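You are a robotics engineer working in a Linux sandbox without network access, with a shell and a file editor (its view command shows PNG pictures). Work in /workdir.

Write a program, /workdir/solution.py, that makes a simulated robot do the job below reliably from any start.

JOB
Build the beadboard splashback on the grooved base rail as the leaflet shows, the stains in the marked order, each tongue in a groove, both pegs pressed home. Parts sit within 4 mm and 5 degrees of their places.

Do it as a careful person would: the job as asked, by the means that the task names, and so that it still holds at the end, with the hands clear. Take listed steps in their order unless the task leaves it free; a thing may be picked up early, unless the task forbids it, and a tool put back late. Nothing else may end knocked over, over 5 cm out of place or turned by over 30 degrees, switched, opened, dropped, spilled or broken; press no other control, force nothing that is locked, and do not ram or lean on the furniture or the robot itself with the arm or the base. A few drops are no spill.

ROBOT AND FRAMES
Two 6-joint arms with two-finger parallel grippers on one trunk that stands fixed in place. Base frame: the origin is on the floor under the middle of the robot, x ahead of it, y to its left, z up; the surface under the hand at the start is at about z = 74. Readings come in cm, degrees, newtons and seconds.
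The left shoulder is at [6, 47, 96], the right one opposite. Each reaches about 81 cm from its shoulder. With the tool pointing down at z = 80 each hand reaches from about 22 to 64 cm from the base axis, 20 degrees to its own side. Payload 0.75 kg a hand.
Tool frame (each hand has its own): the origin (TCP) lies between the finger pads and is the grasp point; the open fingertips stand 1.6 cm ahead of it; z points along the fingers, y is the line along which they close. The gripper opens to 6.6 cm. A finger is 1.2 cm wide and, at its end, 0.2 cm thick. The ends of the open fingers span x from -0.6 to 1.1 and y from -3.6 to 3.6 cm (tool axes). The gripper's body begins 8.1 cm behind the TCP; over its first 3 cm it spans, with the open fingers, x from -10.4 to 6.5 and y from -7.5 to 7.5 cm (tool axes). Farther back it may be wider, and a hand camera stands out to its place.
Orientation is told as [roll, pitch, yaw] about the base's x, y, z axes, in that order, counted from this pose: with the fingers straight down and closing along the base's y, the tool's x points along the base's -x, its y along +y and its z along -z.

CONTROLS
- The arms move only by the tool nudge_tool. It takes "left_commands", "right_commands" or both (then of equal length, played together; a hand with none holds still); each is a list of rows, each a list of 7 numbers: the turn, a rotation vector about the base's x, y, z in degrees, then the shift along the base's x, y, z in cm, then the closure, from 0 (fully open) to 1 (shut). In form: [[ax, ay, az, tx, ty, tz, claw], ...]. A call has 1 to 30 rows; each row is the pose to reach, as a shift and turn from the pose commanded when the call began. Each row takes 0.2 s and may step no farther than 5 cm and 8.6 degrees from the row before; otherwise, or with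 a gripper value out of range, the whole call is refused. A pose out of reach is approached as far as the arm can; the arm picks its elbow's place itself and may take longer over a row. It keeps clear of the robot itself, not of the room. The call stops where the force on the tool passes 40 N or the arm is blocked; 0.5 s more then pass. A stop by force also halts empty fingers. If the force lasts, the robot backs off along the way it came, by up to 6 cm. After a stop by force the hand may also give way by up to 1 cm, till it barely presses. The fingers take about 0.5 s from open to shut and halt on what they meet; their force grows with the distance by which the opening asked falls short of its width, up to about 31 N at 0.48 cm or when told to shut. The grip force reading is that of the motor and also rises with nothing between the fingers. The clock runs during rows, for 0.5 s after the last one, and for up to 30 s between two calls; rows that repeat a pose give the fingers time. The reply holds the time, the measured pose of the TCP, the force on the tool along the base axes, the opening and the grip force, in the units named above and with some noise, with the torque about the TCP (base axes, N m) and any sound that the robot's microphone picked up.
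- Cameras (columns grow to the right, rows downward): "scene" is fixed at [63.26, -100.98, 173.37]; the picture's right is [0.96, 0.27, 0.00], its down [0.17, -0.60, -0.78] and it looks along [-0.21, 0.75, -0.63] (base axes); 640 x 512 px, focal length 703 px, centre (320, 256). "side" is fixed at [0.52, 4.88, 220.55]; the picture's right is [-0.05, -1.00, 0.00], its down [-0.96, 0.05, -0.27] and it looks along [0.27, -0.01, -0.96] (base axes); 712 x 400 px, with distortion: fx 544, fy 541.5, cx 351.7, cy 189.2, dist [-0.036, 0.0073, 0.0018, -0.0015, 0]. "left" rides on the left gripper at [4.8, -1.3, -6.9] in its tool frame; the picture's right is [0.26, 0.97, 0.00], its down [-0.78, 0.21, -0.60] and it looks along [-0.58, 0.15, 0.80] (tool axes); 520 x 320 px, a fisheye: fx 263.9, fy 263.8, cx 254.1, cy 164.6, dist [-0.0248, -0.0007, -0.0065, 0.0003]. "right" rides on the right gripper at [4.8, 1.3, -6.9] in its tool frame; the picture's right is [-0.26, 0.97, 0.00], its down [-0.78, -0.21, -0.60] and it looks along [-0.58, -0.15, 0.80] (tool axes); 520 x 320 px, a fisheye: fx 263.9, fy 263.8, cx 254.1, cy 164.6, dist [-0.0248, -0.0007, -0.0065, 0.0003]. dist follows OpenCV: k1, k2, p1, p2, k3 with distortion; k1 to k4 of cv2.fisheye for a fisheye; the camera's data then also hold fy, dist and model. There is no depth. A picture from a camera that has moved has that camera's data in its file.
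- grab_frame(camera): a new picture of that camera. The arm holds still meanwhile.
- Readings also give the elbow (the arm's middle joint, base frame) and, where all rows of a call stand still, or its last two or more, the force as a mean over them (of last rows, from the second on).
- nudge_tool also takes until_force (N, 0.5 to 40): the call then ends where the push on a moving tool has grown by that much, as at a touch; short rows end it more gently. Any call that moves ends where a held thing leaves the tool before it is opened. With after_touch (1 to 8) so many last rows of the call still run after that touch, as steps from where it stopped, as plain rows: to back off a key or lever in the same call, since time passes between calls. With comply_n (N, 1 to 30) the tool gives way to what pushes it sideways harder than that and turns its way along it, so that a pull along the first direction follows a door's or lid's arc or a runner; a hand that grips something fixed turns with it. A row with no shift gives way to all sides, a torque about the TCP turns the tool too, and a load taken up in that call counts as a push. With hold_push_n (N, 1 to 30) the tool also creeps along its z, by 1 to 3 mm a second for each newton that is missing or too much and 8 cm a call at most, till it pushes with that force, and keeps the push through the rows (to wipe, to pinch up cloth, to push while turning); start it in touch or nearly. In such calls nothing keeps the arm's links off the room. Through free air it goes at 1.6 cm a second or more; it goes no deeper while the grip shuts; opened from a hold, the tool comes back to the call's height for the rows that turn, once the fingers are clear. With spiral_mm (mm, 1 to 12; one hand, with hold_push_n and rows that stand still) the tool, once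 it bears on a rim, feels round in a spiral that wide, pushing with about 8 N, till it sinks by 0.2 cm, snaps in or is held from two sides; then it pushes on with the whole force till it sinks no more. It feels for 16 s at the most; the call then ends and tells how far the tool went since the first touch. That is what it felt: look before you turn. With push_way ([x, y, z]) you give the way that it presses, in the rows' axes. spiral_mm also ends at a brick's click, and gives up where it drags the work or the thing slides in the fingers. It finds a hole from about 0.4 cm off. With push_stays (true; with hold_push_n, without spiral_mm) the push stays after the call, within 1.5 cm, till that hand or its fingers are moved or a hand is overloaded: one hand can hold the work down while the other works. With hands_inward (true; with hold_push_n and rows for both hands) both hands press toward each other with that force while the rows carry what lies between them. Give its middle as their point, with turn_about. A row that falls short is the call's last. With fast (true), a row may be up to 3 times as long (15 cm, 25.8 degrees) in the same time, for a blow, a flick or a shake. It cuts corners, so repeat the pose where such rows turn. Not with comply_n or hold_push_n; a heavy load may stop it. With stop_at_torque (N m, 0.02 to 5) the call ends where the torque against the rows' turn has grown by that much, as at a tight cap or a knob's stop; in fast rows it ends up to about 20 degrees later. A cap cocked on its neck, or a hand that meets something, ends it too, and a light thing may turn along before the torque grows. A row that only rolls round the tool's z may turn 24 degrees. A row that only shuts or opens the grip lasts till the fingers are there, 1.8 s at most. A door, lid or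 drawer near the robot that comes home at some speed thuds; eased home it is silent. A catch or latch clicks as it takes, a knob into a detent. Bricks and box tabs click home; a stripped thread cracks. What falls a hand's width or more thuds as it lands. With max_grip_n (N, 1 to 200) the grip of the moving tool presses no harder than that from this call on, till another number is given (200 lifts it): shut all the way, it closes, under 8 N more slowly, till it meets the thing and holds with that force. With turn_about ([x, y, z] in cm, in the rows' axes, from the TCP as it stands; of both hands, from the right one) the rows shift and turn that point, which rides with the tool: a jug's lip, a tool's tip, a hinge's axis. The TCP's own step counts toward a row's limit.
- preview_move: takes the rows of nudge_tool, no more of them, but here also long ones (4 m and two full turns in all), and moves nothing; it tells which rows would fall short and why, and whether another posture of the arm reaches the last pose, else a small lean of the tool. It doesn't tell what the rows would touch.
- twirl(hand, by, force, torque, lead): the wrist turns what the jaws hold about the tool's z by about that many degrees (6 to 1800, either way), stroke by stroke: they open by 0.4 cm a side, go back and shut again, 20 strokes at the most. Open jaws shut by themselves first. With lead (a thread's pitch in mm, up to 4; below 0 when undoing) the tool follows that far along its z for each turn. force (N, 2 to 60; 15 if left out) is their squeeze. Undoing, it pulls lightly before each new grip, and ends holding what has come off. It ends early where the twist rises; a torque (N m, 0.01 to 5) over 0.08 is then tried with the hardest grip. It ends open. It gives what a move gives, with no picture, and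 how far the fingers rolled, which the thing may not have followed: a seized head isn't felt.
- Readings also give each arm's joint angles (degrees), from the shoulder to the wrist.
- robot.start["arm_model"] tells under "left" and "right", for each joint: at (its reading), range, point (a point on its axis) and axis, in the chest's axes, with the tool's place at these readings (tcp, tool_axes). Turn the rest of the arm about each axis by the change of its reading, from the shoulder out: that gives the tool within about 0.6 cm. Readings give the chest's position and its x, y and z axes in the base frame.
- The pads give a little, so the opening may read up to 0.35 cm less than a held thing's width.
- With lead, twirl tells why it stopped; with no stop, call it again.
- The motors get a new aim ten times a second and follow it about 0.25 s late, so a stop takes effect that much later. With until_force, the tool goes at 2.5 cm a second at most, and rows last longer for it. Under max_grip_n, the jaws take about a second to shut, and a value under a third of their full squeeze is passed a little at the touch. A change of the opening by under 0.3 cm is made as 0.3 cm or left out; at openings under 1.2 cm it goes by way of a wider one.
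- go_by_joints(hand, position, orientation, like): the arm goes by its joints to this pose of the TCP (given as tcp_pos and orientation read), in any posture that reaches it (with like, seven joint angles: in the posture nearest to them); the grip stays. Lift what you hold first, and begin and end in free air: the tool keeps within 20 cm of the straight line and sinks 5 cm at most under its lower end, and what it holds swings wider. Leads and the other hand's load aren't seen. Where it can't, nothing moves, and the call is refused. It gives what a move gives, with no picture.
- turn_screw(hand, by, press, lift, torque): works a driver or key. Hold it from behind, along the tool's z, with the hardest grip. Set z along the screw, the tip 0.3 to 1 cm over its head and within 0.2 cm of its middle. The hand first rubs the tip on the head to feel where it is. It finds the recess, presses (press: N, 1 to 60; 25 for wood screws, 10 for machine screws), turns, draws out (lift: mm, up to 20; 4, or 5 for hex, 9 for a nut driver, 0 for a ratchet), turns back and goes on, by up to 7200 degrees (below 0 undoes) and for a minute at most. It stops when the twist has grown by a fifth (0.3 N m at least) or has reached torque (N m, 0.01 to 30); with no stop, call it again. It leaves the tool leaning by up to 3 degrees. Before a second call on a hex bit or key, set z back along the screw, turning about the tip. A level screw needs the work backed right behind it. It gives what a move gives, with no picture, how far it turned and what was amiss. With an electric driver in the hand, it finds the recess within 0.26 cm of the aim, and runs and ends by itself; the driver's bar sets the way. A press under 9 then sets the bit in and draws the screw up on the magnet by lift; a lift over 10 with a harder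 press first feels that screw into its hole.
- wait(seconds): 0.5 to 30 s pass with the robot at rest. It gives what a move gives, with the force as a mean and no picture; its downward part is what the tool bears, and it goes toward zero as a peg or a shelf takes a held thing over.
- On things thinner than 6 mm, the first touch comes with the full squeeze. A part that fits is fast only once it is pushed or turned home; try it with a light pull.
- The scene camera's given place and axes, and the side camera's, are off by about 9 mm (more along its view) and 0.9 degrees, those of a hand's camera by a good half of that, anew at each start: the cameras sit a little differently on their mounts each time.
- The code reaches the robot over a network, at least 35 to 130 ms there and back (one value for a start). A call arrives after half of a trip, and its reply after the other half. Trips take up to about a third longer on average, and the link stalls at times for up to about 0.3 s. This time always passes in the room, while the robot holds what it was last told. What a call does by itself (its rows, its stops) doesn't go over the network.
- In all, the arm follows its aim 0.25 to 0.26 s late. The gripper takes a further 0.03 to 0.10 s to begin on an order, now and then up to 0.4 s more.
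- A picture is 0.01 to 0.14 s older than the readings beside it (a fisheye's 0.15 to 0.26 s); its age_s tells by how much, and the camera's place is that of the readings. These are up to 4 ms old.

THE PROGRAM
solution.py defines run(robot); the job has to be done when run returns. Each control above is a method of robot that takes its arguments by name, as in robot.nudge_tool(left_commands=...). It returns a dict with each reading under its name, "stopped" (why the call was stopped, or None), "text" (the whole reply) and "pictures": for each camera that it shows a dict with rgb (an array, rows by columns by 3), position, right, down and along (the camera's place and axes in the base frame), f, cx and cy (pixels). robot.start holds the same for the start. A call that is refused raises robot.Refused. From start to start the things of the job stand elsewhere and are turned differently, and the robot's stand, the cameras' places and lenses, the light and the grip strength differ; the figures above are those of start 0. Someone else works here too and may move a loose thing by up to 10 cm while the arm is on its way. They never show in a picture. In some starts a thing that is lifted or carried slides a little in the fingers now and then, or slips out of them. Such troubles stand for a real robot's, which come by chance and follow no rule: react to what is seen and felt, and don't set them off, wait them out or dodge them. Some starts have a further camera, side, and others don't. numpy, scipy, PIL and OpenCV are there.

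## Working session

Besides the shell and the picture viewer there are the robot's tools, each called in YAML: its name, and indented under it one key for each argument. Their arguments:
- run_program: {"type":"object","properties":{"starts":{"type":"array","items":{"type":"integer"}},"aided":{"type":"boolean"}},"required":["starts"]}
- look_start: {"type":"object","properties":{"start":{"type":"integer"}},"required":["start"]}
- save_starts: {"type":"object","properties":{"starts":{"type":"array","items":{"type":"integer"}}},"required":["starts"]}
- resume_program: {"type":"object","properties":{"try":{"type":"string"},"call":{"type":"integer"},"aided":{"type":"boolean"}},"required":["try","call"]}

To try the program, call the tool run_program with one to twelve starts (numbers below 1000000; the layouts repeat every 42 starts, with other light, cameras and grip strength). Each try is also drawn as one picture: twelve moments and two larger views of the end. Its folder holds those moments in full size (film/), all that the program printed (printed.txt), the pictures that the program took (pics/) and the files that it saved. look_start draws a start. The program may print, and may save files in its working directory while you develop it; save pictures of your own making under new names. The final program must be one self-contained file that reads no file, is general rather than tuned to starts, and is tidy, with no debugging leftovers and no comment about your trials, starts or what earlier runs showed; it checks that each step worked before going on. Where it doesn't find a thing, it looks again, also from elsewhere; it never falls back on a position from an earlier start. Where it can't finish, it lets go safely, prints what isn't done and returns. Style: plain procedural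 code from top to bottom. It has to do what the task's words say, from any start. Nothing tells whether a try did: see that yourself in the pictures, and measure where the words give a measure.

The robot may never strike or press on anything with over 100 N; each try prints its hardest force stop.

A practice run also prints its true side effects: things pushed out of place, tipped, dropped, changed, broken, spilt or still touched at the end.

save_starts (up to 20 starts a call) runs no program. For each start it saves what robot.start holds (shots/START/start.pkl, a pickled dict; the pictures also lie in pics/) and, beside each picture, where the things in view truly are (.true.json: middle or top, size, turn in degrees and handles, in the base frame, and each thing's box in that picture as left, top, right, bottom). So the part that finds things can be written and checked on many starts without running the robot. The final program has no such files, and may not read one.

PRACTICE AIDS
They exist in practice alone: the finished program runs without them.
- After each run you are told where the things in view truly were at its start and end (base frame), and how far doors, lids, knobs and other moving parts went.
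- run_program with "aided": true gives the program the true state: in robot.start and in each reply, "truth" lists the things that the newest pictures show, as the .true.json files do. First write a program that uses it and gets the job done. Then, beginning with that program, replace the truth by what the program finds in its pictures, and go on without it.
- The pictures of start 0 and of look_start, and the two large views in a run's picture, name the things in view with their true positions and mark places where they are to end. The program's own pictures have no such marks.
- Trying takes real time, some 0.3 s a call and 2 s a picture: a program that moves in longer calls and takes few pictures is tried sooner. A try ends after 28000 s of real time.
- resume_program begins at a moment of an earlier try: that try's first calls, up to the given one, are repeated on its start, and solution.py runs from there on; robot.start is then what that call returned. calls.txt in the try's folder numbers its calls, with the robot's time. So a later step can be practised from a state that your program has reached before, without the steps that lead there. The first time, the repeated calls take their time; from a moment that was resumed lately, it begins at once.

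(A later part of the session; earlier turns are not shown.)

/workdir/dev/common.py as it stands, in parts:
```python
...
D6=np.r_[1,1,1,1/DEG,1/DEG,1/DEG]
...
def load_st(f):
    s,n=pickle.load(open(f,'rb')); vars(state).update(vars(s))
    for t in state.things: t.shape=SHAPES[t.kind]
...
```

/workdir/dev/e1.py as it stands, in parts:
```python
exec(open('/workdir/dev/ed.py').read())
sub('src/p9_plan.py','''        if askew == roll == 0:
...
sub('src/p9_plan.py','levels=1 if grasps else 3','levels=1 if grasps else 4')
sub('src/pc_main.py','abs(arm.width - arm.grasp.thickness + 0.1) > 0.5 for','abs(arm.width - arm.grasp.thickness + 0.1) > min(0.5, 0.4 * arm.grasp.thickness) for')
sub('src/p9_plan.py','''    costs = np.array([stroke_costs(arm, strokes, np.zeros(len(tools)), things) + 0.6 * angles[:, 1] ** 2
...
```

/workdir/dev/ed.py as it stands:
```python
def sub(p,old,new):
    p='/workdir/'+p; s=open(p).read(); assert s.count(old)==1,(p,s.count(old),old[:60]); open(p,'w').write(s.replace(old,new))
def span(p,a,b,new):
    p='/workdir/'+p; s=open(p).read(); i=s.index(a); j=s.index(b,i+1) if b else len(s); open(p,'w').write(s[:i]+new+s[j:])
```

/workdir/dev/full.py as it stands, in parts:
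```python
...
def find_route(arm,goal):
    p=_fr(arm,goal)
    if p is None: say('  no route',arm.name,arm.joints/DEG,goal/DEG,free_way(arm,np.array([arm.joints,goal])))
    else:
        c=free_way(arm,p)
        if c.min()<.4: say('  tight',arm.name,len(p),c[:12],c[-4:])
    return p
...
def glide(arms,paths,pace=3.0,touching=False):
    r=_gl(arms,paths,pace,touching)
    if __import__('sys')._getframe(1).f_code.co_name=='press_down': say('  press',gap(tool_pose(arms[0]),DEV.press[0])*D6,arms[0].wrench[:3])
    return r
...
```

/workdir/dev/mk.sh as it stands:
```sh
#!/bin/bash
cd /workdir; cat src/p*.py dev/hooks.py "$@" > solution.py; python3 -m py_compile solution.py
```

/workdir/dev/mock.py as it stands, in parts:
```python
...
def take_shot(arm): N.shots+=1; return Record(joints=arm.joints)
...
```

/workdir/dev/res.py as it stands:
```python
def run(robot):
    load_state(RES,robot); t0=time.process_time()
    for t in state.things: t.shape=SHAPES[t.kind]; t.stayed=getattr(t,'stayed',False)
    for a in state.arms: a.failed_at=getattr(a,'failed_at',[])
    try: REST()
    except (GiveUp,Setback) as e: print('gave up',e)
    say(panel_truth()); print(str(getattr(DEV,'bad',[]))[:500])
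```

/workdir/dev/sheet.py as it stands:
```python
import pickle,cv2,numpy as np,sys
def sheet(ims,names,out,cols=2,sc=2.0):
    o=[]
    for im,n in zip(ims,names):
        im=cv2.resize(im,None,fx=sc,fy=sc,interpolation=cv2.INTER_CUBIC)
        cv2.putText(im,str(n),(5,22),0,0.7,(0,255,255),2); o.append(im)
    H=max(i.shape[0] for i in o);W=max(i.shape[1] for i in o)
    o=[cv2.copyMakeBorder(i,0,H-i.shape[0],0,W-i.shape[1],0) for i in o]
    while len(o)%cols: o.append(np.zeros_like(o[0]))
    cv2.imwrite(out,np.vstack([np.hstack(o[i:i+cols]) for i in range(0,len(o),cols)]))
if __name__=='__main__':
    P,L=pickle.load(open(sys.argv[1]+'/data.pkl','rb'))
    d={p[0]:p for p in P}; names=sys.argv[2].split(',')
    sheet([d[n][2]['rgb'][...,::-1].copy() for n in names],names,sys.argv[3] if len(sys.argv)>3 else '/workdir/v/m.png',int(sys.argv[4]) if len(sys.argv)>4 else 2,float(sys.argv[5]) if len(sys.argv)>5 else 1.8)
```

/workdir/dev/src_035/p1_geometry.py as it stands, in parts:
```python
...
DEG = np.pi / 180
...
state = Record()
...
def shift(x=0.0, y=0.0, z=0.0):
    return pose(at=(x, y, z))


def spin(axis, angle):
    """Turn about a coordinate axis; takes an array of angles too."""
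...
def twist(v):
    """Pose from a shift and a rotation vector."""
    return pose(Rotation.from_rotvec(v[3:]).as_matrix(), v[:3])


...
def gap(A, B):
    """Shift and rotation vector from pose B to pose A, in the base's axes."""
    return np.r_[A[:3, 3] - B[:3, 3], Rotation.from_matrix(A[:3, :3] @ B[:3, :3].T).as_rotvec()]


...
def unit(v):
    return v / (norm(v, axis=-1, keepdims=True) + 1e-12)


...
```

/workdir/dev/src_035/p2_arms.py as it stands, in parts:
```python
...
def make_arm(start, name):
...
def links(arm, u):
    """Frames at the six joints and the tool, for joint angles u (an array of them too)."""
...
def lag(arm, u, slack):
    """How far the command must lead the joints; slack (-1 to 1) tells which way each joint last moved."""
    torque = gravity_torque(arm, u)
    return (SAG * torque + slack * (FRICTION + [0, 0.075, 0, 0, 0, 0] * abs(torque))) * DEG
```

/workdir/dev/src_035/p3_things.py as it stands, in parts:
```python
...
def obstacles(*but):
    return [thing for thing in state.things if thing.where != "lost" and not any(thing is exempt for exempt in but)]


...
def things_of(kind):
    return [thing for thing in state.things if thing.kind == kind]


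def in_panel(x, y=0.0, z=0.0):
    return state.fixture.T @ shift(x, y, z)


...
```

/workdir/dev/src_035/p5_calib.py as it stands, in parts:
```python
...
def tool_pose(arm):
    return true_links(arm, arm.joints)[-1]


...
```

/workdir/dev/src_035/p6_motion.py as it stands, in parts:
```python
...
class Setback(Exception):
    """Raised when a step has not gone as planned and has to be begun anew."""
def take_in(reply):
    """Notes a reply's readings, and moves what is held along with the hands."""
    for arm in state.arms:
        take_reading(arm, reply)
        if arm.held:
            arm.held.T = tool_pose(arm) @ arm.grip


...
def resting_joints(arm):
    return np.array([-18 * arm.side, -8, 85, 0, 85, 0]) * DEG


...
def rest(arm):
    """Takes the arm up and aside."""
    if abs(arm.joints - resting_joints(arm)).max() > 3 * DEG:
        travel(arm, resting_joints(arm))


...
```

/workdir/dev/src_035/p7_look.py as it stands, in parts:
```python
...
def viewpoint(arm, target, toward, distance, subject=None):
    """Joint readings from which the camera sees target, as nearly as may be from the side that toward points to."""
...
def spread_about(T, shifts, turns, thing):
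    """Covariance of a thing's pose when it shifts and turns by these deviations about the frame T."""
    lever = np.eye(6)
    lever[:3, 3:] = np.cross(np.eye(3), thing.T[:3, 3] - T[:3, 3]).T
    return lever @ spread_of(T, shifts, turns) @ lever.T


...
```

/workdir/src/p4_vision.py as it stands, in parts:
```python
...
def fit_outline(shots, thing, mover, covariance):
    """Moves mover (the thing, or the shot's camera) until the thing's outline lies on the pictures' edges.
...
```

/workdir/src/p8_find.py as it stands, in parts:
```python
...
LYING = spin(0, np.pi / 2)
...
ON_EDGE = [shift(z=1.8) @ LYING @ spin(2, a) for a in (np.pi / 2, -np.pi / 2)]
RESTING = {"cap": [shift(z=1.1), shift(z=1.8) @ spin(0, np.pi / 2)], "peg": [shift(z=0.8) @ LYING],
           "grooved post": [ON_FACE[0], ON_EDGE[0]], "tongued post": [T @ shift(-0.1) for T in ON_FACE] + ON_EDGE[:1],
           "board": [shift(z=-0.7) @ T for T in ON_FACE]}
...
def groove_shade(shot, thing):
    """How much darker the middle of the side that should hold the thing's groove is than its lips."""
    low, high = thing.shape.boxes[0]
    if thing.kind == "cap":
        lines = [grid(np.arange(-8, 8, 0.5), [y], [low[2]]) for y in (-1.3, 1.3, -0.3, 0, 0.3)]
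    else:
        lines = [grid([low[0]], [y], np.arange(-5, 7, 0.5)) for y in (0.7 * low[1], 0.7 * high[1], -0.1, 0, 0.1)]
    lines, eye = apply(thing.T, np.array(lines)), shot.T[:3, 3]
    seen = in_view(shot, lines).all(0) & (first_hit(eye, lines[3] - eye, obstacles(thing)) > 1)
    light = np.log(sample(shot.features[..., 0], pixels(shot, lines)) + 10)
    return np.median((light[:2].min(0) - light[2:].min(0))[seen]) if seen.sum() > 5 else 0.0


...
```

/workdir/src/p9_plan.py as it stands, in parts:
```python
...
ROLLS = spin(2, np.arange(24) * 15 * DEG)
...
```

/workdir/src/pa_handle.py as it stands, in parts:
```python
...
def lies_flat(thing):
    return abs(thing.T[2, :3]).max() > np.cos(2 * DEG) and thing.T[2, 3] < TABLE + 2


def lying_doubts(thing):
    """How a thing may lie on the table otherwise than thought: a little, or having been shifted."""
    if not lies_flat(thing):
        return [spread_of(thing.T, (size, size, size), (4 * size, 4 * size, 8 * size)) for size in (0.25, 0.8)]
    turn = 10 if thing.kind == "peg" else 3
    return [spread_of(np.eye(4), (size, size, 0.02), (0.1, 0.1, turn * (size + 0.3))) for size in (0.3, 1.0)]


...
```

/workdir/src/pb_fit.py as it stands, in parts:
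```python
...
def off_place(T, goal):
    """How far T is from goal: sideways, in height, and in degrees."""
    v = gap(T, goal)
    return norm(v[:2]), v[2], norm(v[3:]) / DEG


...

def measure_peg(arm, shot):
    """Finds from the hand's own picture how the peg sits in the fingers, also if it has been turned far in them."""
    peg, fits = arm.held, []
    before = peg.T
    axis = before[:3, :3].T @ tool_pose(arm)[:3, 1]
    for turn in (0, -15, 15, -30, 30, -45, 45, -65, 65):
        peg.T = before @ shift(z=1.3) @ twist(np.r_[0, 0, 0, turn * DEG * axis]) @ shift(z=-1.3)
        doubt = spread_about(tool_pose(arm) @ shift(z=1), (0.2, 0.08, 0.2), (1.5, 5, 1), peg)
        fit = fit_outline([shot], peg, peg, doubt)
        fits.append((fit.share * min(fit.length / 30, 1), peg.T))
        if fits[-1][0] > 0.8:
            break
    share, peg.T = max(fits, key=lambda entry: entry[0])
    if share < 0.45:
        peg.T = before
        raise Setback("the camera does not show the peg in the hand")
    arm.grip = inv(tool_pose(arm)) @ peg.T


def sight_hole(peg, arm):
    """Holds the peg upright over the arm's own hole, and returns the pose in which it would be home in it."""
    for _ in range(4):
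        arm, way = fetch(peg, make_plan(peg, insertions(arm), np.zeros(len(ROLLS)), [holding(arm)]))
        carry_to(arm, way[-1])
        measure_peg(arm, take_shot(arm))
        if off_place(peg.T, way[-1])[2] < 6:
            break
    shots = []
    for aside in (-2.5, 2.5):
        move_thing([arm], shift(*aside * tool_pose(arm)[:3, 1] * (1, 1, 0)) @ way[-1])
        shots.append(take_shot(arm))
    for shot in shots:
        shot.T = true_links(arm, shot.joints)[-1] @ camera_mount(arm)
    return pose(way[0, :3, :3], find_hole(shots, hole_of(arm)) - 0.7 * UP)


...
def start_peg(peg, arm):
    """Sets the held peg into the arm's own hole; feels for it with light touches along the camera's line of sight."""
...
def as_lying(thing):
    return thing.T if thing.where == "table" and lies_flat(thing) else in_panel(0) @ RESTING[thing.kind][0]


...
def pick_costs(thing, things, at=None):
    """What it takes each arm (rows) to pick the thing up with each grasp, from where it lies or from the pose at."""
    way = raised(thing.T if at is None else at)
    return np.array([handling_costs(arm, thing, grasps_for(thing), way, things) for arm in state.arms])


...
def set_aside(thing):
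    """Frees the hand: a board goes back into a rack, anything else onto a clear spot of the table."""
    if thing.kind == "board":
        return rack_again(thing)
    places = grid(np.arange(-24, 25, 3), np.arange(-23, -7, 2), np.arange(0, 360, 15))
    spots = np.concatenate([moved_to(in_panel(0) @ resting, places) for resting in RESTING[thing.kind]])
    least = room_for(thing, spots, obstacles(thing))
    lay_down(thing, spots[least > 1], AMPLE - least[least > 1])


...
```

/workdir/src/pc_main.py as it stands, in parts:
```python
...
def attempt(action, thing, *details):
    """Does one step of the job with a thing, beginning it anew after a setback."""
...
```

```bash
cd /workdir && cat src/p2_arms.py; grep -E "!!|STOP|TEXT|saved" runs/037_start263/log.txt | cut -c1-200 | tail -50; python3 - <<'EOF'
exec(open('/workdir/dev/common.py').read())
for f in sorted(glob.glob('/workdir/runs/037_start263/s??.pkl')):
    load_st(f); print(f[-7:],*[(a.joints-a.aim)/DEG for a in state.arms],*[(a.command-a.aim-lag(a,a.aim,a.slack))/DEG for a in state.arms])
EOF
```

```text
# ---------------------------------------------------------------- arms

REAL_JOINTS = [0, 1, 3, 4, 5, 6]
JOINT_LOW = np.array([-120, -70, 24, -160, 14, -168]) * DEG
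JOINT_HIGH = np.array([120, 68, 165, 160, 118, 168]) * DEG
SAG = np.array([0, -0.15, -0.17, -0.55, -0.45, 0])
FRICTION = np.array([0.25, 0.2, 0.45, 0.12, 0.12, 0.28])
STIFFNESS = np.array([43, 265, 227, 78, 37, 10.4]) * 100
OPENING = 6.6


def make_arm(start, name):
    model = start["arm_model"][name]
    points = np.array(model["point"]) + start["chest position"]
    side = 1 if name == "left" else -1
    upper = points[3] - points[1]
    arm = Record(name=name, side=side, shoulder=points[1], signs=np.array([-side, 1, 1, -side, 1, -side]),
                 upper=norm(upper), fore=norm(points[5] - points[3]),
                 crank=np.arctan2(norm(upper[:2]), upper[2]) - model["at"][1] * DEG,
                 hand=norm(np.add(model["tcp"], start["chest position"]) - points[5]),
                 opening=OPENING, held=None, grip=None, slack=np.zeros(6), failed_at=[])
    take_reading(arm, start)
    arm.aim, arm.command = arm.joints, arm.joints + lag(arm, arm.joints, arm.slack)
    return arm


def take_reading(arm, reply):
    turn = Rotation.from_euler("xyz", reply[arm.name + "_orientation"], degrees=True).as_matrix()
    rough = np.array(reply[arm.name + "_joint angles"])[REAL_JOINTS] * DEG * arm.signs
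    tool = pose(turn @ np.diag([-1.0, 1.0, -1.0]), reply[arm.name + "_tcp_pos"])
    J = jacobian(arm, rough)
    weights = np.r_[1, 1, 1, 20, 20, 20][:, None] ** 2
    arm.joints = rough + np.linalg.solve(J.T @ (weights * J) + 20 * np.eye(6),
                                         J.T @ (weights[:, 0] * gap(tool, links(arm, rough)[-1])))
    arm.width = reply[arm.name + "_width"]
    arm.wrench = np.r_[reply[arm.name + "_contact_force"], np.multiply(reply[arm.name + "_moment"], 100)]


def links(arm, u):
    """Frames at the six joints and the tool, for joint angles u (an array of them too)."""
    waist = shift(*arm.shoulder) @ spin(2, u[..., 0])
    upper = waist @ spin(1, u[..., 1])
    fore = upper @ shift(arm.upper * np.sin(arm.crank), 0, arm.upper * np.cos(arm.crank)) @ spin(1, u[..., 2])
    roll = fore @ shift(z=arm.fore) @ spin(2, u[..., 3])
    wrist = roll @ spin(1, u[..., 4])
    flange = wrist @ spin(2, u[..., 5])
    return waist, upper, fore, roll, wrist, flange, flange @ shift(z=arm.hand)


def jacobian(arm, u):
    frames = links(arm, u)
    axes = np.stack([F[..., :3, k] for F, k in zip(frames, (2, 1, 1, 2, 1, 2))], -2)
    origins = np.stack([F[..., :3, 3] for F in frames[:6]], -2)
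    return np.swapaxes(np.concatenate([np.cross(axes, frames[6][..., None, :3, 3] - origins), axes], -1), -1, -2)


def joints_for(arm, T):
    """Joint angles that put the tool at T (an array of poses too); NaN where there are none."""
    w = T[..., :3, 3] - arm.hand * T[..., :3, 2] - arm.shoulder
    cosine = ((w ** 2).sum(-1) - arm.upper ** 2 - arm.fore ** 2) / (2 * arm.upper * arm.fore)
    bend = np.arccos(np.where(abs(cosine) < 1, cosine, np.nan))
    waist = np.arctan2(w[..., 1], w[..., 0])
    lift = (np.arctan2(norm(w[..., :2], axis=-1), w[..., 2]) - arm.crank
            - np.arctan2(arm.fore * np.sin(bend), arm.upper + arm.fore * np.cos(bend)))
    elbow = bend + arm.crank
    W = np.swapaxes(spin(2, waist) @ spin(1, lift + elbow), -1, -2) @ T
    return np.stack([waist, lift, elbow, np.arctan2(W[..., 1, 2], W[..., 0, 2]),
                     np.arccos(np.clip(W[..., 2, 2], -1, 1)), np.arctan2(W[..., 2, 1], -W[..., 2, 0])], -1)


def strain(u):
    """Near zero in the middle of the joints' ranges, growing toward their ends, infinite beyond them."""
    spare = np.nan_to_num(np.minimum(u - JOINT_LOW, JOINT_HIGH - u), nan=-1)
    return np.where(spare.min(-1) > 0, np.exp(-abs(spare) / (10 * DEG)).sum(-1), np.inf)


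def gravity_torque(arm, u, load=0.0):
    """Torque of the arm's weight about each joint, in N m."""
    frames = links(arm, u)
    masses = ((1, (2, 0, 20), 0.8), (2, (0, 0, 17), 0.73), (4, (0, 0, 4), 0.12),
              (5, (-1.5, 0, 10), 0.65), (6, (0, 0, 0), load))
    torque = np.zeros(u.shape)
    for link, centre, mass in masses:
        at = frames[link][..., :3, :3] @ np.array(centre, float) + frames[link][..., :3, 3]
        for j, k in list(enumerate((2, 1, 1, 2, 1, 2)))[:link + 1]:
            torque[..., j] -= 0.0981 * mass * np.cross(frames[j][..., :3, k], at - frames[j][..., :3, 3])[..., 2]
    return torque


def lag(arm, u, slack):
    """How far the command must lead the joints; slack (-1 to 1) tells which way each joint last moved."""
    torque = gravity_torque(arm, u)
    return (SAG * torque + slack * (FRICTION + [0, 0.075, 0, 0, 0, 0] * abs(torque))) * DEG


[86s c28] saved s01
[89s c30] saved s02
[96s c34] saved s03
[157s c50] saved s04
[199s c55]   !! pick_up Setback the arm did not get where it was sent ['pick_up:1631', 'close_on:1582', 'travel:866', 'glide:2689', 'glide:845', 'send:825']
[205s c56]   !! search Setback the arm did not get where it was sent ['search:2385', 'look_at:996', 'travel:866', 'glide:2689', 'glide:845', 'send:825']
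[212s c60]   !! search Setback the arm did not get where it was sent ['search:2385', 'look_at:996', 'travel:866', 'glide:2689', 'glide:845', 'send:825']
[222s c63]   !! search Setback the arm did not get where it was sent ['search:2385', 'look_at:996', 'travel:866', 'glide:2689', 'glide:845', 'send:825']
[232s c66]   !! search Setback the arm did not get where it was sent ['search:2385', 'look_at:996', 'travel:866', 'glide:2689', 'glide:845', 'send:825']
[304s c90] saved s05
[358s c107] saved s06
[401s c117]   !! hand_over Setback the arm did not get where it was sent ['hand_over:1676', 'travel:866', 'glide:2689', 'glide:845', 'send:825']
[415s c118]   !! hand_over Setback the arm did not get where it was sent ['hand_over:1676', 'travel:866', 'glide:2689', 'glide:845', 'send:825']
[430s c119]   !! lay_down Setback the arm did not get where it was sent ['lay_down:2141', 'carry_to:1706', 'travel:866', 'glide:2689', 'glide:845', 'send:825']
[448s c120]   !! hand_over Setback the arm did not get where it was sent ['hand_over:1676', 'travel:866', 'glide:2689', 'glide:845', 'send:825']
[542s c153]   !! stand_post Setback the arm did not get where it was sent ['stand_post:1833', 'lower_in:1748', 'hold_over:1737', 'carry_to:1706', 'travel:866', 'glide:2689', 'glide:845', 'send:825']
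[542s c153]   !! lay_down Setback the tongued post cannot be brought in as it is held ['lay_down:2140', 'fetch:1701']
[571s c166] saved s07
[650s c198]   !! push_board Setback the arm did not get where it was sent ['push_board:1856', 'come_up:2686', 'come_up:1792', 'travel:866', 'glide:2689', 'glide:845', 'send:825']
[680s c207] saved s08
[758s c237] saved s09
[786s c247]   !! set_board Setback the arm did not get where it was sent ['set_board:1875', 'lower_in:1748', 'hold_over:1737', 'carry_to:1706', 'travel:866', 'glide:2689', 'glide:845', 'send:825']
[836s c268] saved s10
[910s c298] saved s11
[1007s c335]   !! push_board Setback the arm did not get where it was sent ['push_board:1861', 'straight:884', 'glide:2689', 'glide:845', 'send:825']
[1020s c337]   !! push_board Setback the arm did not get where it was sent ['push_board:1856', 'come_up:2686', 'come_up:1792', 'travel:866', 'glide:2689', 'glide:845', 'send:825']
[1046s c346] saved s12
[1104s c373] saved s13
[1177s c402] saved s14
[1263s c434] saved s15
[1302s c445]   !! hand_over Setback the arm did not get where it was sent ['hand_over:1676', 'travel:866', 'glide:2689', 'glide:845', 'send:825']
[1410s c484] saved s16
[1488s c516] saved s17
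[1670s c606]   !! stand_post Setback the grooved post does not go in ['stand_post:1833', 'lower_in:1756']
[1809s c676]   !! stand_post Setback the grooved post does not go in ['stand_post:1833', 'lower_in:1756']
[1896s c708]   !! stand_post Setback the grooved post is not to be seen in its place ['stand_post:1835', 'inspect:2650', 'inspect:1776']
[1923s c715] saved s18
[1994s c756]   !! put_cap Setback the cap is not to be seen in its place ['put_cap:1946', 'inspect:2650', 'inspect:1776']
[2018s c764]   !! search Setback the arm did not get where it was sent ['search:2385', 'look_at:996', 'travel:866', 'glide:2689', 'glide:845', 'send:825']
[2176s c820]   !! search Setback the arm did not get where it was sent ['search:2385', 'look_at:996', 'travel:866', 'glide:2689', 'glide:845', 'send:825']
[2193s c825]   !! search Setback the arm did not get where it was sent ['search:2385', 'look_at:996', 'travel:866', 'glide:2689', 'glide:845', 'send:825']
[2209s c830]   !! search Setback the arm did not get where it was sent ['search:2385', 'look_at:996', 'travel:866', 'glide:2689', 'glide:845', 'send:825']
[2225s c835]   !! search Setback the arm did not get where it was sent ['search:2385', 'look_at:996', 'travel:866', 'glide:2689', 'glide:845', 'send:825']
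[2241s c840]   !! search Setback the arm did not get where it was sent ['search:2385', 'look_at:996', 'travel:866', 'glide:2689', 'glide:845', 'send:825']
[2257s c845]   !! search Setback the arm did not get where it was sent ['search:2385', 'look_at:996', 'travel:866', 'glide:2689', 'glide:845', 'send:825']
[2273s c850]   !! search Setback the arm did not get where it was sent ['search:2385', 'look_at:996', 'travel:866', 'glide:2689', 'glide:845', 'send:825']
[2288s c855]   !! search Setback the arm did not get where it was sent ['search:2385', 'look_at:996', 'travel:866', 'glide:2689', 'glide:845', 'send:825']
[2288s c855]   !! build GiveUp the arm did not get where it was sent ['build:2503', 'attempt:2643', 'attempt:2438']
s01.pkl [ 0.31  0.36 -0.56 -0.27  0.08  0.66] [ 0.12 -0.32 -0.01  0.16  0.31 -0.51] [-0.18  0.23 -0.27  0.22  0.11 -0.13] [-0.06  0.03 -0.2   0.26  0.14 -0.15]
s02.pkl [-0.33  0.4  -0.38  0.44  0.15 -0.22] [-0.22  0.   -0.07 -0.08 -0.22 -0.42] [-0.18  0.23 -0.27  0.22  0.11 -0.13] [-0.02  0.02 -0.03 -0.03  0.01  0.09]
s03.pkl [ 0.3  -0.46  1.11 -0.73 -1.15  0.54] [ 0.04 -0.17  0.17 -0.16 -0.14 -0.16] [-0.09 -0.05  0.19  0.08 -0.19 -0.22] [-0.02  0.02 -0.03 -0.03  0.01  0.09]
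s04.pkl [ 0.04  0.5  -1.04  0.    0.13  0.43] [-0.01  0.15 -0.35  0.33 -0.25 -0.63] [ 0.01 -0.01 -0.07  0.01  0.07  0.2 ] [ 0.03 -0.06  0.01  0.2  -0.05 -0.29]
s05.pkl [-0.04  0.43 -0.58 -0.01 -0.34 -0.07] [-0.05 -0.06  0.04 -0.84  0.06  1.02] [-0.23  0.05 -0.05  0.47  0.03 -0.57] [-0.08 -0.05 -0.05 -0.43  0.04  0.48]
s06.pkl [ 0.49 -0.24  0.54 -0.04 -0.93  0.19] [-0.02  0.15 -0.48  0.28  0.09 -0.31] [-0.07  0.24 -0.2   0.32  0.27 -0.46] [ 0.01  0.   -0.12  0.14  0.06 -0.17]
s07.pkl [ 0.15 -0.43  0.82 -0.06 -0.52 -0.05] [ 0.16  0.3  -0.2  -0.83 -0.61  1.  ] [ 0.07 -0.21  0.41 -0.03 -0.26 -0.02] [-0.  0. -0.  0.  0. -0.]
s08.pkl [ 0.98 -0.59 -0.4  -0.75 -1.05  2.25] [-0.48 -0.32  0.27  0.38  0.06 -0.58] [ 0.  0.  0.  0. -0.  0.] [-0.05  0.06 -0.06  0.08 -0.05 -0.1 ]
s09.pkl [ 0.32  0.65 -0.98  0.59  0.3   0.45] [-0.28 -0.38  0.27  0.08  0.1  -0.27] [ 0.  0.  0. -0.  0.  0.] [ 0.02 -0.05 -0.05 -0.09 -0.05 -0.01]
s10.pkl [ 1.16 -0.78  0.22 -1.43 -1.9   2.01] [-0.12 -0.16  0.03 -0.02  0.43  0.07] [ 0.  0.  0.  0. -0. -0.] [ 0.01  0.17 -0.34 -0.02  0.31  0.06]
s11.pkl [-0.1   0.72 -2.2  -0.07  1.29 -0.08] [-0.15  0.12 -0.24  0.11  0.02  0.03] [-0.14  0.57 -0.89  0.07  0.61 -0.09] [-0. -0.  0.  0.  0. -0.]
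s12.pkl [ 0.93 -0.75  0.67 -0.86 -1.81  1.74] [-0.2  -0.31 -0.81  0.06  0.52 -0.19] [ 0. -0.  0.  0. -0. -0.] [ 0.07  0.06 -0.09 -0.03  0.18 -0.07]
s13.pkl [-0.1   0.13  0.36 -0.75 -0.12  0.87] [ 0.01  0.2  -0.22 -0.44  0.31  0.38] [ 0.03 -0.1   0.01 -0.51  0.02  0.51] [-0. -0. -0. -0. -0. -0.]
s14.pkl [-0.33  0.23  0.92  0.45 -0.35 -0.67] [ 0.17  0.58 -0.78 -0.56 -0.43  0.05] [-0.05 -0.07  0.24  0.03 -0.09 -0.15] [-0.  0. -0.  0.  0. -0.]
s15.pkl [-0.21 -0.04  1.04  0.11 -0.37 -0.53] [ 0.03  0.25 -0.55  0.41 -0.13 -0.53] [-0.01 -0.25  0.46  0.04 -0.17 -0.3 ] [-0.  0.  0.  0. -0.  0.]
s16.pkl [-0.09  0.2   0.95  0.97 -0.35 -1.25] [-0.02 -0.11 -0.17 -0.27 -0.02 -0.38] [ 0. -0. -0. -0.  0. -0.] [-0.  0. -0.  0.  0.  0.]
s17.pkl [-0.5   0.76 -1.26  0.77  0.64 -0.98] [ 0.02  0.38 -0.24 -0.22 -0.47 -0.36] [-0.17  0.22 -0.59  0.31  0.36 -0.41] [-0.  0.  0. -0. -0. -0.]
s18.pkl [ 0.56  0.34 -0.53 -0.72  0.65  0.41] [ 0.06  0.09 -0.07  0.41  0.17 -0.36] [ 0.27  0.22 -0.27 -0.36  0.19  0.2 ] [ 0.03  0.05 -0.04  0.2   0.09 -0.18]
```

```bash
cd /workdir && cat > dev/x.py <<'EOF'
RES='/workdir/runs/037_start263/s04.pkl'
def REST():
    arm=state.arms[0]
    def probe(goal):
        p=find_route(arm,goal)
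        global send
        s0=send
        def s1(arms,paths,touching=False):
            end=paths[0][-1]; d=(end-paths[0][max(len(paths[0])-4,0)])/DEG
            try: r=s0(arms,paths,True)
            finally:
                out=[(arm.joints-end)/DEG]
                for w in (.5,1.5):
                    take_in(state.robot.wait(seconds=w)); out.append((arm.joints-end)/DEG)
                print(len(paths[0]),'at',(end/DEG).round(),'last',d.round(),*[o.round(1) for o in out])
            return r
        send=s1
        try: glide([arm],[p[1:]])
        finally: send=s0
    peg=min(things_of('peg'),key=lambda t:norm(t.T[:3,3]-in_panel(-9.2,8.7)[:3,3]))
    for toward in ((-0.6, -0.3, 1), (0.6, -0.3, 1), (0, 0.3, 1)):
        probe(viewpoint(arm,peg.T[:3,3],state.fixture.T[:3,:3]@toward,30))
    probe(resting_joints(arm))
    arm=state.arms[1]
    for toward in ((-0.6, -0.3, 1), (0.6, -0.3, 1)):
        probe(viewpoint(arm,in_panel(9,8)[:3,3],state.fixture.T[:3,:3]@toward,30))
EOF
dev/mk.sh dev/full.py dev/res.py dev/x.py; sed -n 50,68p runs/037_start263/calls.txt | tr '\n' ';'
```

```text
50 157.5 s grab_frame;51 180.6 s nudge_tool;52 186.6 s nudge_tool;53 187.4 s nudge_tool;54 193.1 s nudge_tool;55 198.8 s nudge_tool;56 204.9 s nudge_tool;57 205.8 s nudge_tool;58 207.1 s nudge_tool;59 207.5 s grab_frame;60 212.4 s nudge_tool;61 217.2 s nudge_tool;62 217.5 s grab_frame;63 222.5 s nudge_tool;64 227.2 s nudge_tool;65 227.6 s grab_frame;66 232.5 s nudge_tool;67 237.2 s nudge_tool;68 237.6 s grab_frame;
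```

resume_program:
  try: "037_start263"
  call: 50

```text
start 263: the program ran to its end; ended at 207 s after 22 calls; force stops 0; side effects: none; picture: runs/038_start263/film.png
truly, at the start (base frame, cm): bare pine board middle [51.6, 38.1, 82.5], turned -90.0 degrees; honey pine board middle [34.8, -30.5, 82.5], turned -90.0 degrees; bare pine board middle [57.2, -30.5, 82.5], turned -90.0 degrees; honey pine board middle [34.8, 40.5, 82.5], turned -90.0 degrees; walnut pine board middle [46.0, 40.5, 82.5], turned -90.0 degrees; walnut pine board middle [51.6, -32.9, 82.5], turned -90.0 degrees; honey pine board middle [40.4, -32.9, 82.5], turned -90.0 degrees; bare pine board middle [40.4, 38.1, 82.5], turned -90.0 degrees; honey pine board middle [57.2, 40.5, 82.5], turned -90.0 degrees; bare pine board middle [46.0, -30.5, 82.5], turned -90.0 degrees; tongued post middle [37.3, 19.9, 75.3], turned 179.0 degrees; grooved post middle [33.4, -14.5, 75.3], turned 17.0 degrees; cap rail middle [46.1, 6.0, 75.1], turned -85.0 degrees; locking peg middle [63.5, 28.7, 74.8], turned 58.0 degrees; locking peg middle [63.1, 13.3, 74.8], turned -164.0 degrees
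truly, at the end (base frame, cm): bare pine board middle [51.6, 38.1, 82.5], turned -90.0 degrees; honey pine board middle [34.8, -30.5, 82.5], turned -90.0 degrees; bare pine board middle [57.2, -30.5, 82.5], turned -90.0 degrees; honey pine board middle [34.8, 40.5, 82.5], turned -90.0 degrees; walnut pine board middle [46.0, 40.5, 82.5], turned -90.0 degrees; walnut pine board middle [51.6, -32.9, 82.5], turned -90.0 degrees; honey pine board middle [40.4, -32.9, 82.5], turned -90.0 degrees; bare pine board middle [40.4, 38.1, 82.5], turned -90.0 degrees; honey pine board middle [57.2, 40.5, 82.5], turned -90.0 degrees; bare pine board middle [46.0, -30.5, 82.5], turned -90.0 degrees; tongued post middle [37.3, 19.9, 75.3], turned 179.0 degrees; grooved post middle [33.4, -14.5, 75.3], turned 17.0 degrees; cap rail middle [43.2, 6.0, 75.1], turned -93.0 degrees; locking peg middle [63.5, 28.7, 74.8], turned 58.0 degrees; locking peg middle [63.1, 13.3, 74.8], turned -164.0 degrees; leaflet middle [81.5, -4.0, 87.3], turned -81.0 degrees
12 at [-24.  24.  73.  -4.  66.  77.] last [ 4. -2. -1.  1.  1.  4.] [ 0.4  0.7 -1.3 -1.1  0.9  0.5] [ 0.4  0.7 -1.4 -1.1  1.   0.6] [ 0.4  0.6 -1.5 -1.   1.   0.6]
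24 at [-55.  42.  61.  53.  73. 117.] last [-3.  1. -1.  5.  0.  3.] [ 0.3  1.9 -5.  -2.3  2.8  2.8] [ 0.3  2.  -5.2 -2.3  2.9  2.9] [ 0.3  2.  -5.2 -2.3  2.9  3. ]
13 at [-27.  24.  68.   2.  64. 128.] last [ 5. -4.  2. -9. -2.  1.] [ 0.5  2.3 -4.6 -1.6  3.8  1. ] [ 0.5  2.3 -4.6 -1.7  3.9  1. ] [ 0.6  2.2 -4.6 -1.7  3.8  0.9]
16 at [-22.   9.  74.   0.  76.  65.] last [ 1. -2.  1. -0.  1. -9.] [ 0.3  0.9 -1.6 -0.8  0.7  0.2] [ 0.3  0.9 -1.6 -0.7  0.8  0. ] [ 0.3  0.9 -1.5 -0.7  0.8  0. ]
16 at [-18.  -8.  85.   0.  85.   0.] last [ 1. -2.  1. -0.  1. -9.] [-0.6  1.  -1.5  0.9  0.8 -0.6] [-0.6  0.9 -1.4  0.9  1.  -0.8] [-0.5  0.9 -1.4  0.9  1.  -0.8]
14 at [  55.   40.   68.  -51.   54. -113.] last [ -2.   2.  -8.  13.   4. -10.] [-0.   0.1  0.1  0.2 -0.3 -0.5] [ 0.   0.2 -0.   0.2 -0.2 -0.4] [-0.   0.2 -0.1  0.3 -0.2 -0.4]
15 at [  35.   32.   75.   -8.   43. -101.] last [-3. -1.  1.  6. -2.  2.] [ 0.   0.2 -0.1 -0.  -0.3  0. ] [-0.   0.2 -0.1  0.1 -0.3 -0. ] [-0.   0.1  0.   0.1 -0.4  0.1]
[]
```

```bash
cd /workdir && grep -E "TEXT|STOP" runs/038_start263/log.txt | cut -c1-300; python3 - <<'EOF'
exec(open('/workdir/dev/common.py').read())
for d in ('263','256','284','271'):
    load_st(f'/workdir/runs/037_start{d}/s04.pkl')
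    for a in state.arms: print(d,a.name,a.shoulder,round(a.upper,2),round(a.fore,2),round(a.crank/DEG,2),round(a.hand,2))
load_st(f'/workdir/runs/037_start263/s04.pkl'); a=state.arms[0]
for u,e in (([-24,24,73,-4,66,77],[0.4,0.7,-1.3,-1.1,0.9,0.5]),([-55,42,61,53,73,117],[0.3,1.9,-5,-2.3,2.8,2.8]),([-27,24,68,2,64,128],[0.5,2.3,-4.6,-1.6,3.8,1]),([-22,9,74,0,76,65],[.3,.9,-1.6,-.8,.7,.2]),([-18,-8,85,0,85,0],[-.6,1,-1.5,.9,.8,-.6])):
    u=np.array(u)*DEG; print(gap(links(a,u+np.array(e)*DEG)[-1],links(a,u)[-1])*D6,links(a,u)[-1][:3,3],lag(a,u,np.zeros(6))/DEG)
EOF
ls runs/037_start263/pics | head -8; cat runs/037_start263/pics/000_left.json | head -c 600
```

```text
263 left [ 5.99 47.02 96.  ] 30.59 30.0 22.49 19.97
263 right [  5.99 -46.98  96.  ] 30.58 30.01 11.23 19.98
256 left [ 6.   47.   95.99] 30.59 30.0 11.22 19.97
256 right [  6.   -47.    95.99] 30.59 30.0 11.23 19.97
284 left [ 6.01 46.99 96.  ] 30.59 30.01 11.21 19.97
284 right [  6.01 -47.01  96.  ] 30.59 30.0 11.23 19.98
271 left [ 6.02 47.01 96.01] 30.58 30.0 11.23 19.97
271 right [  6.02 -46.99  96.01] 30.58 29.99 11.24 19.98
[ 0.21 -0.04  0.04 -0.77  0.62 -0.02] [58.28 22.35 94.35] [ 0.   -1.16 -0.63 -0.07 -0.1   0.  ]
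[ 0.2  -0.2   0.26 -0.2   1.58  1.13] [52.86  6.67 89.91] [ 0.   -1.3  -0.59  0.26  0.03  0.  ]
[ 0.34 -0.14  0.08 -0.39  1.9  -0.32] [59.99 20.21 97.77] [ 0.   -1.16 -0.63 -0.03 -0.1   0.  ]
[ 0.34 -0.13  0.11 -0.67  0.27  0.01] [ 55.05  27.2  107.09] [ 0.   -0.97 -0.64 -0.05 -0.13  0.  ]
[ 0.3  -0.24  0.09  0.75  0.06  0.18] [ 46.94  33.72 113.37] [ 0.   -0.71 -0.63 -0.   -0.14  0.  ]
000_left.json
000_left.png
000_right.json
000_right.png
000_scene.json
000_scene.png
000_side.json
000_side.png
{"position": [19.11, 65.58, 113.36], "right": [-0.2596, 0.9657, -0.0102], "down": [0.7845, 0.217, 0.5809], "along": [0.5632, 0.1427, -0.8139], "f": 263.9, "cx": 254.1, "cy": 164.6, "fy": 263.8, "dist": [-0.0248, -0.0007, -0.0065, 0.0003], "model": "fisheye", "age_s": 0.17}
```

```bash
cd /workdir && cat > /tmp/e6.py <<'EOF'
exec(open('/workdir/dev/ed.py').read())
sub('src/p2_arms.py','''    upper = points[3] - points[1]
''','''    upper, outward = points[3] - points[1], unit((points[5] - points[1]) * (1, 1, 0))
''')
sub('src/p2_arms.py','np.arctan2(norm(upper[:2]), upper[2])','np.arctan2(upper @ outward, upper[2])')
EOF
python3 /tmp/e6.py; python3 - <<'EOF'
exec(open('/workdir/dev/common.py').read())
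c=[]
for f in sorted(glob.glob('/workdir/shots/*/start.pkl')):
    st=pickle.load(open(f,'rb'))
    for h in ('left','right'): a=make_arm(st,h); c.append([a.crank/DEG,a.upper,a.fore,a.hand,*(a.joints/DEG)])
c=np.array(c); print(len(c),c.min(0),c.max(0))
EOF
sed -n '/> start_peg/,/> press_down/p' runs/037_start253/log.txt | grep "fit peg hand" | awk '{print $1,$6,$7,$8,$9,$10,$11,$12,$13,$14,$15,$16}' | cut -c1-100;  python3 dev/v2.py 3 0.66 37/253:387 37/253:388 37/253:389 37/253:393 37/253:396 37/253:409
```

```text
92 [ 11.21  30.58  29.99  19.96 -60.44  -1.67  35.02  -0.19  79.5  -60.24] [ 11.24  30.59  30.01  19.98  62.17  42.78  99.75   0.17 104.79  61.76]
[1936s [387] 0.83 L66 [ 0.15 0.31 -0.12 1.06 -0.3 0.19] 
[1959s [390] 0.82 L66 [ 0.02 0.12 -0. 0.54 -0.16 0.08] 
[1969s [391] 0.83 L64 [ 0. 0.08 -0.01 1.08 -0.54 0.19] 
[1989s [392] 0.82 L66 [ 0.01 0.05 -0. 0.78 -0.44 0.15] 
[2003s [393] 0.79 L66 [ 0.01 0.07 -0.01 1.34 -0.54 0.13] 
[2003s [394] 0.84 L66 [ 0.07 0.41 0.08 8.61 -2.95 0.21] 
[2025s [395] 0.80 L66 [ 0. 0.11 -0.01 1.05 -0.57 0.18] 
[2025s [396] 0.82 L66 [ 0.06 0.49 0.13 11.93 -3.2 -0.2 ]
```

View /workdir/v/m.png

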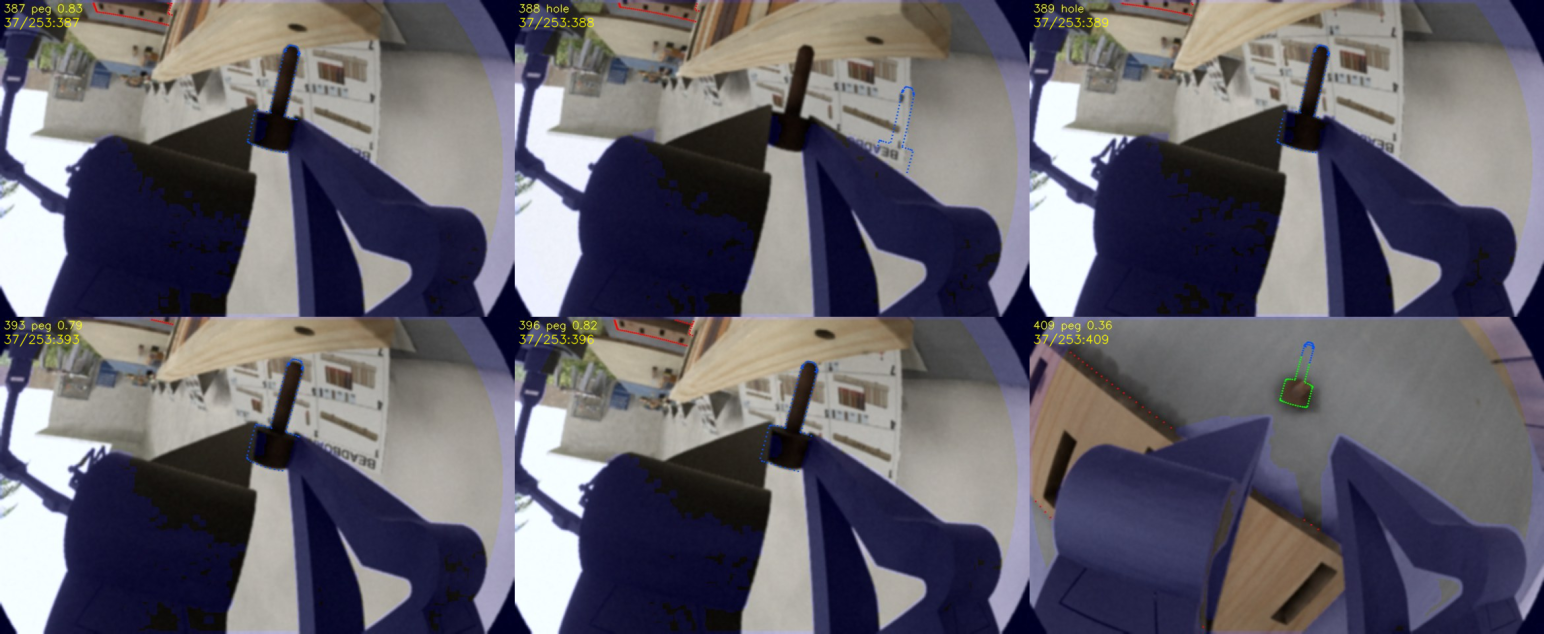

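```bash
cd /workdir && python3 - <<'EOF'
import glob,re,numpy as np
from collections import Counter
C=Counter()
for d in sorted(glob.glob('runs/03[1457]_start*')):
    txt=open(d+'/log.txt').read()
    for m in re.finditer(r'> start_peg(.*?)(> press_down|!! )',txt,re.S):
        b=m.group(1); f=re.findall(r'follow (\w+) \[\s*(\S+)\s+(\S+)\s+(\S+)',b); C[len(f)]+=1
        fits=re.findall(r'fit peg hand \[(\d+)\] (\S+) L\d+ \[(.*?)\]',b)
        if len(f)>1: print(d[5:],[(x[0][0],x[3]) for x in f],m.group(2),'\n    ',[(n,s,np.array(v.split(),float)[[1,3]].tolist()) for n,s,v in fits][:12])
print(C)
EOF
```

```text
031_start148 [('F', '1.04'), ('F', '1.29'), ('F', '1.31'), ('T', '0.33')] > press_down 
     [('165', '0.82', [0.04, -1.13]), ('168', '0.85', [0.01, -0.33]), ('169', '0.80', [0.08, 1.02]), ('170', '0.59', [0.24, 2.57]), ('171', '0.81', [-0.37, -12.01]), ('172', '0.82', [0.04, -0.89])]
031_start153 [('F', '1.12'), ('F', '1.13'), ('F', '1.15'), ('F', '1.15'), ('F', '1.12'), ('F', '1.16'), ('F', '1.16'), ('F', '1.04'), ('F', '1.14')] !!  
     [('132', '0.78', [0.2, 1.69]), ('133', '0.43', [0.19, 2.21]), ('134', '0.82', [0.06, 6.58]), ('135', '0.89', [0.04, 2.41]), ('138', '0.86', [0.03, 0.93]), ('139', '0.88', [0.01, 0.73]), ('140', '0.86', [-0.08, -0.82]), ('141', '0.86', [-0.02, -0.75]), ('142', '0.83', [-0.07, 0.4]), ('143', '0.81', [0.0, 0.71]), ('144', '0.85', [-0.02, -0.3]), ('145', '0.81', [-0.02, 0.01])]
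031_start154 [('F', '1.14'), ('F', '1.15'), ('T', '0.21')] > press_down 
     [('185', '0.96', [-0.22, -9.15]), ('186', '0.94', [0.08, 0.21]), ('189', '0.94', [-0.02, -0.41]), ('190', '0.93', [0.03, 0.63])]
031_start160 [('F', '1.35'), ('F', '1.36'), ('F', '0.42')] > press_down 
     [('139', '0.95', [0.26, 4.57]), ('142', '0.98', [-0.02, 0.13]), ('143', '0.97', [-0.01, -0.89])]
034_start145 [('F', '1.2'), ('T', '0.34')] > press_down 
     [('133', '0.94', [0.14, -0.25]), ('136', '0.90', [0.05, -0.65])]
034_start180 [('F', '1.04'), ('T', '0.35')] > press_down 
     [('138', '0.81', [0.31, 5.5]), ('141', '0.80', [0.02, -0.36]), ('142', '0.89', [0.46, 9.95])]
034_start180 [('F', '1.49'), ('F', '1.39'), ('F', '0.57')] > press_down 
     [('145', '0.95', [0.0, -0.49]), ('148', '0.92', [0.02, -0.24]), ('149', '0.95', [0.01, -0.1])]
034_start184 [('F', '1.15'), ('F', '1.33'), ('F', '0.43')] > press_down 
     [('125', '0.98', [0.11, 1.59]), ('128', '0.95', [0.04, -0.06]), ('129', '0.97', [0.03, -0.21])]
034_start197 [('F', '1.35'), ('F', '1.37'), ('F', '1.27'), ('F', '1.33'), ('F', '1.34'), ('F', '1.3'), ('F', '0.47')] > press_down 
     [('163', '0.95', [0.2, 1.38]), ('166', '0.97', [0.03, 0.35]), ('167', '0.96', [0.02, -0.08]), ('168', '0.98', [-0.01, 0.21]), ('169', '0.96', [0.01, 0.08]), ('170', '0.95', [-0.01, 0.32]), ('171', '0.94', [-0.01, 0.14])]
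035_start201 [('F', '1.09'), ('F', '1.16'), ('F', '1.1'), ('F', '1.01'), ('F', '1.18'), ('F', '1.14'), ('F', '1.16'), ('F', '1.06'), ('F', '1.15')] !!  
     [('187', '0.97', [-0.07, -2.74]), ('190', '0.96', [-0.0, -0.27]), ('191', '0.93', [0.02, -0.04]), ('192', '0.93', [0.02, -0.32]), ('193', '0.90', [0.02, -0.2]), ('194', '0.91', [0.05, 0.1]), ('195', '0.92', [0.03, -0.39]), ('196', '0.89', [0.02, -0.37]), ('197', '0.88', [0.03, -0.23]), ('198', '0.89', [0.03, -0.47])]
035_start205 [('F', '1.41'), ('F', '1.33'), ('F', '1.39'), ('F', '1.41'), ('F', '1.39'), ('F', '1.51'), ('F', '1.37'), ('F', '1.3'), ('F', '0.38')] > press_down 
     [('126', '0.95', [0.13, 4.16]), ('129', '0.95', [-0.05, -0.11]), ('130', '0.97', [0.0, -0.01]), ('131', '0.97', [0.02, 0.06]), ('132', '0.97', [0.04, 0.35]), ('133', '0.94', [-0.04, -0.38]), ('134', '0.95', [0.04, 0.4]), ('135', '0.94', [-0.04, -0.33]), ('136', '0.94', [-0.04, -0.32])]
035_start205 [('F', '1.17'), ('F', '1.17'), ('F', '1.12'), ('T', '0.23')] > press_down 
     [('141', '0.90', [-0.05, -1.43]), ('144', '0.92', [0.0, -0.21]), ('145', '0.92', [0.0, -0.12]), ('146', '0.95', [0.03, -0.09])]
035_start206 [('F', '1.13'), ('T', '0.28')] > press_down 
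     [('160', '0.89', [0.06, -1.13]), ('163', '0.88', [0.04, -0.31])]
035_start235 [('F', '1.11'), ('T', '0.17')] > press_down 
     [('248', '0.92', [0.13, -0.46]), ('251', '0.93', [0.08, -0.76])]
035_start235 [('F', '1.23'), ('T', '0.22')] > press_down 
     [('254', '0.90', [0.33, -0.5]), ('257', '0.90', [0.07, -0.92])]
035_start236 [('F', '1.09'), ('F', '1.24'), ('T', '0.31')] > press_down 
     [('174', '0.98', [0.02, 2.91]), ('177', '0.97', [-0.03, 1.07]), ('178', '0.98', [-0.01, 1.12])]
037_start253 [('F', '1.17'), ('F', '1.24'), ('F', '1.11'), ('F', '0.99'), ('F', '1.09'), ('F', '0.46')] > press_down 
     [('387', '0.83', [0.31, 1.06]), ('390', '0.82', [0.12, 0.54]), ('391', '0.83', [0.08, 1.08]), ('392', '0.82', [0.05, 0.78]), ('393', '0.79', [0.07, 1.34]), ('394', '0.84', [0.41, 8.61]), ('395', '0.80', [0.11, 1.05]), ('396', '0.82', [0.49, 11.93])]
037_start258 [('F', '1.19'), ('F', '1.3'), ('F', '0.36')] > press_down 
     [('271', '0.97', [0.05, -0.01]), ('274', '0.98', [-0.04, 1.19]), ('275', '0.96', [-0.01, 0.82])]
037_start271 [('F', '1.07'), ('T', '0.25')] > press_down 
     [('324', '0.92', [0.05, -0.89]), ('327', '0.94', [0.02, -0.56])]
037_start274 [('F', '1.15'), ('F', '1.17'), ('F', '1.16'), ('T', '0.26')] > press_down 
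     [('180', '0.94', [0.35, 4.74]), ('183', '0.88', [0.11, 0.71]), ('184', '0.94', [-0.07, -0.58]), ('185', '0.88', [0.05, 0.38])]
037_start283 [('F', '1.16'), ('F', '1.09'), ('F', '0.37')] > press_down 
     [('228', '0.88', [0.28, 2.22]), ('231', '0.91', [0.07, -0.65]), ('232', '0.91', [0.09, -0.68])]
037_start291 [('F', '1.05'), ('T', '0.31')] > press_down 
     [('176', '0.96', [0.13, -0.72]), ('179', '0.96', [0.06, -0.6])]
Counter({1: 60, 3: 7, 2: 7, 4: 3, 9: 3, 7: 1, 6: 1})
```

```bash
cd /workdir && cat > /tmp/e7.py <<'EOF'
exec(open('/workdir/dev/ed.py').read())
span('src/pb_fit.py','def measure_peg','def sight_hole','''def measure_peg(arm, shot, least_turn=0.0):
    """Finds from the hand's own picture how the peg sits in the fingers, also if it has been turned far in them.

    A turn of less than least_turn degrees is put down to the picture, which shows depth poorly, and left out.
    """
    peg, fits = arm.held, []
    before = peg.T
    axis = before[:3, :3].T @ tool_pose(arm)[:3, 1]
    for turn in (0, -15, 15, -30, 30, -45, 45, -65, 65):
        peg.T = before @ shift(z=1.3) @ twist(np.r_[0, 0, 0, turn * DEG * axis]) @ shift(z=-1.3)
        doubt = spread_about(tool_pose(arm) @ shift(z=1), (0.2, 0.08, 0.2), (1.5, 5, 1), peg)
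        fit = fit_outline([shot], peg, peg, doubt)
        fits.append((fit.share * min(fit.length / 30, 1) - 0.08 * (turn != 0), peg.T))
        if fits[-1][0] > 0.8:
            break
    share, T = max(fits, key=lambda entry: entry[0])
    peg.T = T if share > 0.4 and off_place(T, before)[2] >= least_turn else before
    if share <= 0.4:
        raise Setback("the camera does not show the peg in the hand")
    arm.grip = inv(tool_pose(arm)) @ peg.T


''')
sub('src/pb_fit.py','''        measure_peg(arm, take_shot(arm))
        if off_place(peg.T, home)[2] > 12:''','''        measure_peg(arm, take_shot(arm), 3)
        if off_place(peg.T, home)[2] > 12:''')
sub('src/pb_fit.py','''    return thing.T if thing.where == "table" and lies_flat(thing) else in_panel(0) @ RESTING[thing.kind][0]''',
'''    lying = thing.where == "table" and lies_flat(thing) and not on_its_head(thing.T)
    return thing.T if lying else in_panel(0) @ RESTING[thing.kind][0]''')
sub('src/pb_fit.py','for resting in RESTING[thing.kind]])','for resting in RESTING[thing.kind] if not on_its_head(resting)])')
sub('src/pa_handle.py','def lying_doubts','''def on_its_head(T):
    return T[2, 2] < -0.9


def lying_doubts''')
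sub('src/p8_find.py','''RESTING = {"cap": [shift(z=1.1), shift(z=1.8) @ spin(0, np.pi / 2)], "peg": [shift(z=0.8) @ LYING],
''','''RESTING = {"cap": [shift(z=1.1), shift(z=1.8) @ LYING], "peg": [shift(z=0.8) @ LYING, shift(0, -1.3, 1.9) @ spin(0, np.pi)],
''')
sub('src/pc_main.py','''    if thing.kind == "cap":
        ends =''','''    if thing.kind == "peg" and on_its_head(thing.T):
        thing.T = min(thing.T @ ROLLS, key=lambda T: pick_costs(thing, obstacles(thing), T).min())
    if thing.kind == "cap":
        ends =''')
EOF
python3 /tmp/e7.py; grep -n saved runs/037_start253/log.txt | tail -2
cat > dev/x.py <<'EOF'
RES='/workdir/runs/037_start253/s20.pkl'
def REST():
    take_in(state.robot.start)
    for a in state.arms:
        a.aim=a.joints; a.slack=np.zeros(6); a.command=a.joints+lag(a,a.joints,a.slack); a.opening=a.width
    peg=things_of('peg')[0]; peg.where='lost'; peg.T=in_panel(-24,0,19.1)
    for peg in things_of('peg'): attempt(set_peg,peg)
    for a in state.arms: rest(a)
EOF
dev/mk.sh dev/full.py dev/res.py dev/x.py
```

```text
305:[1698s c622] saved s18
401:[1898s c712] saved s19
```

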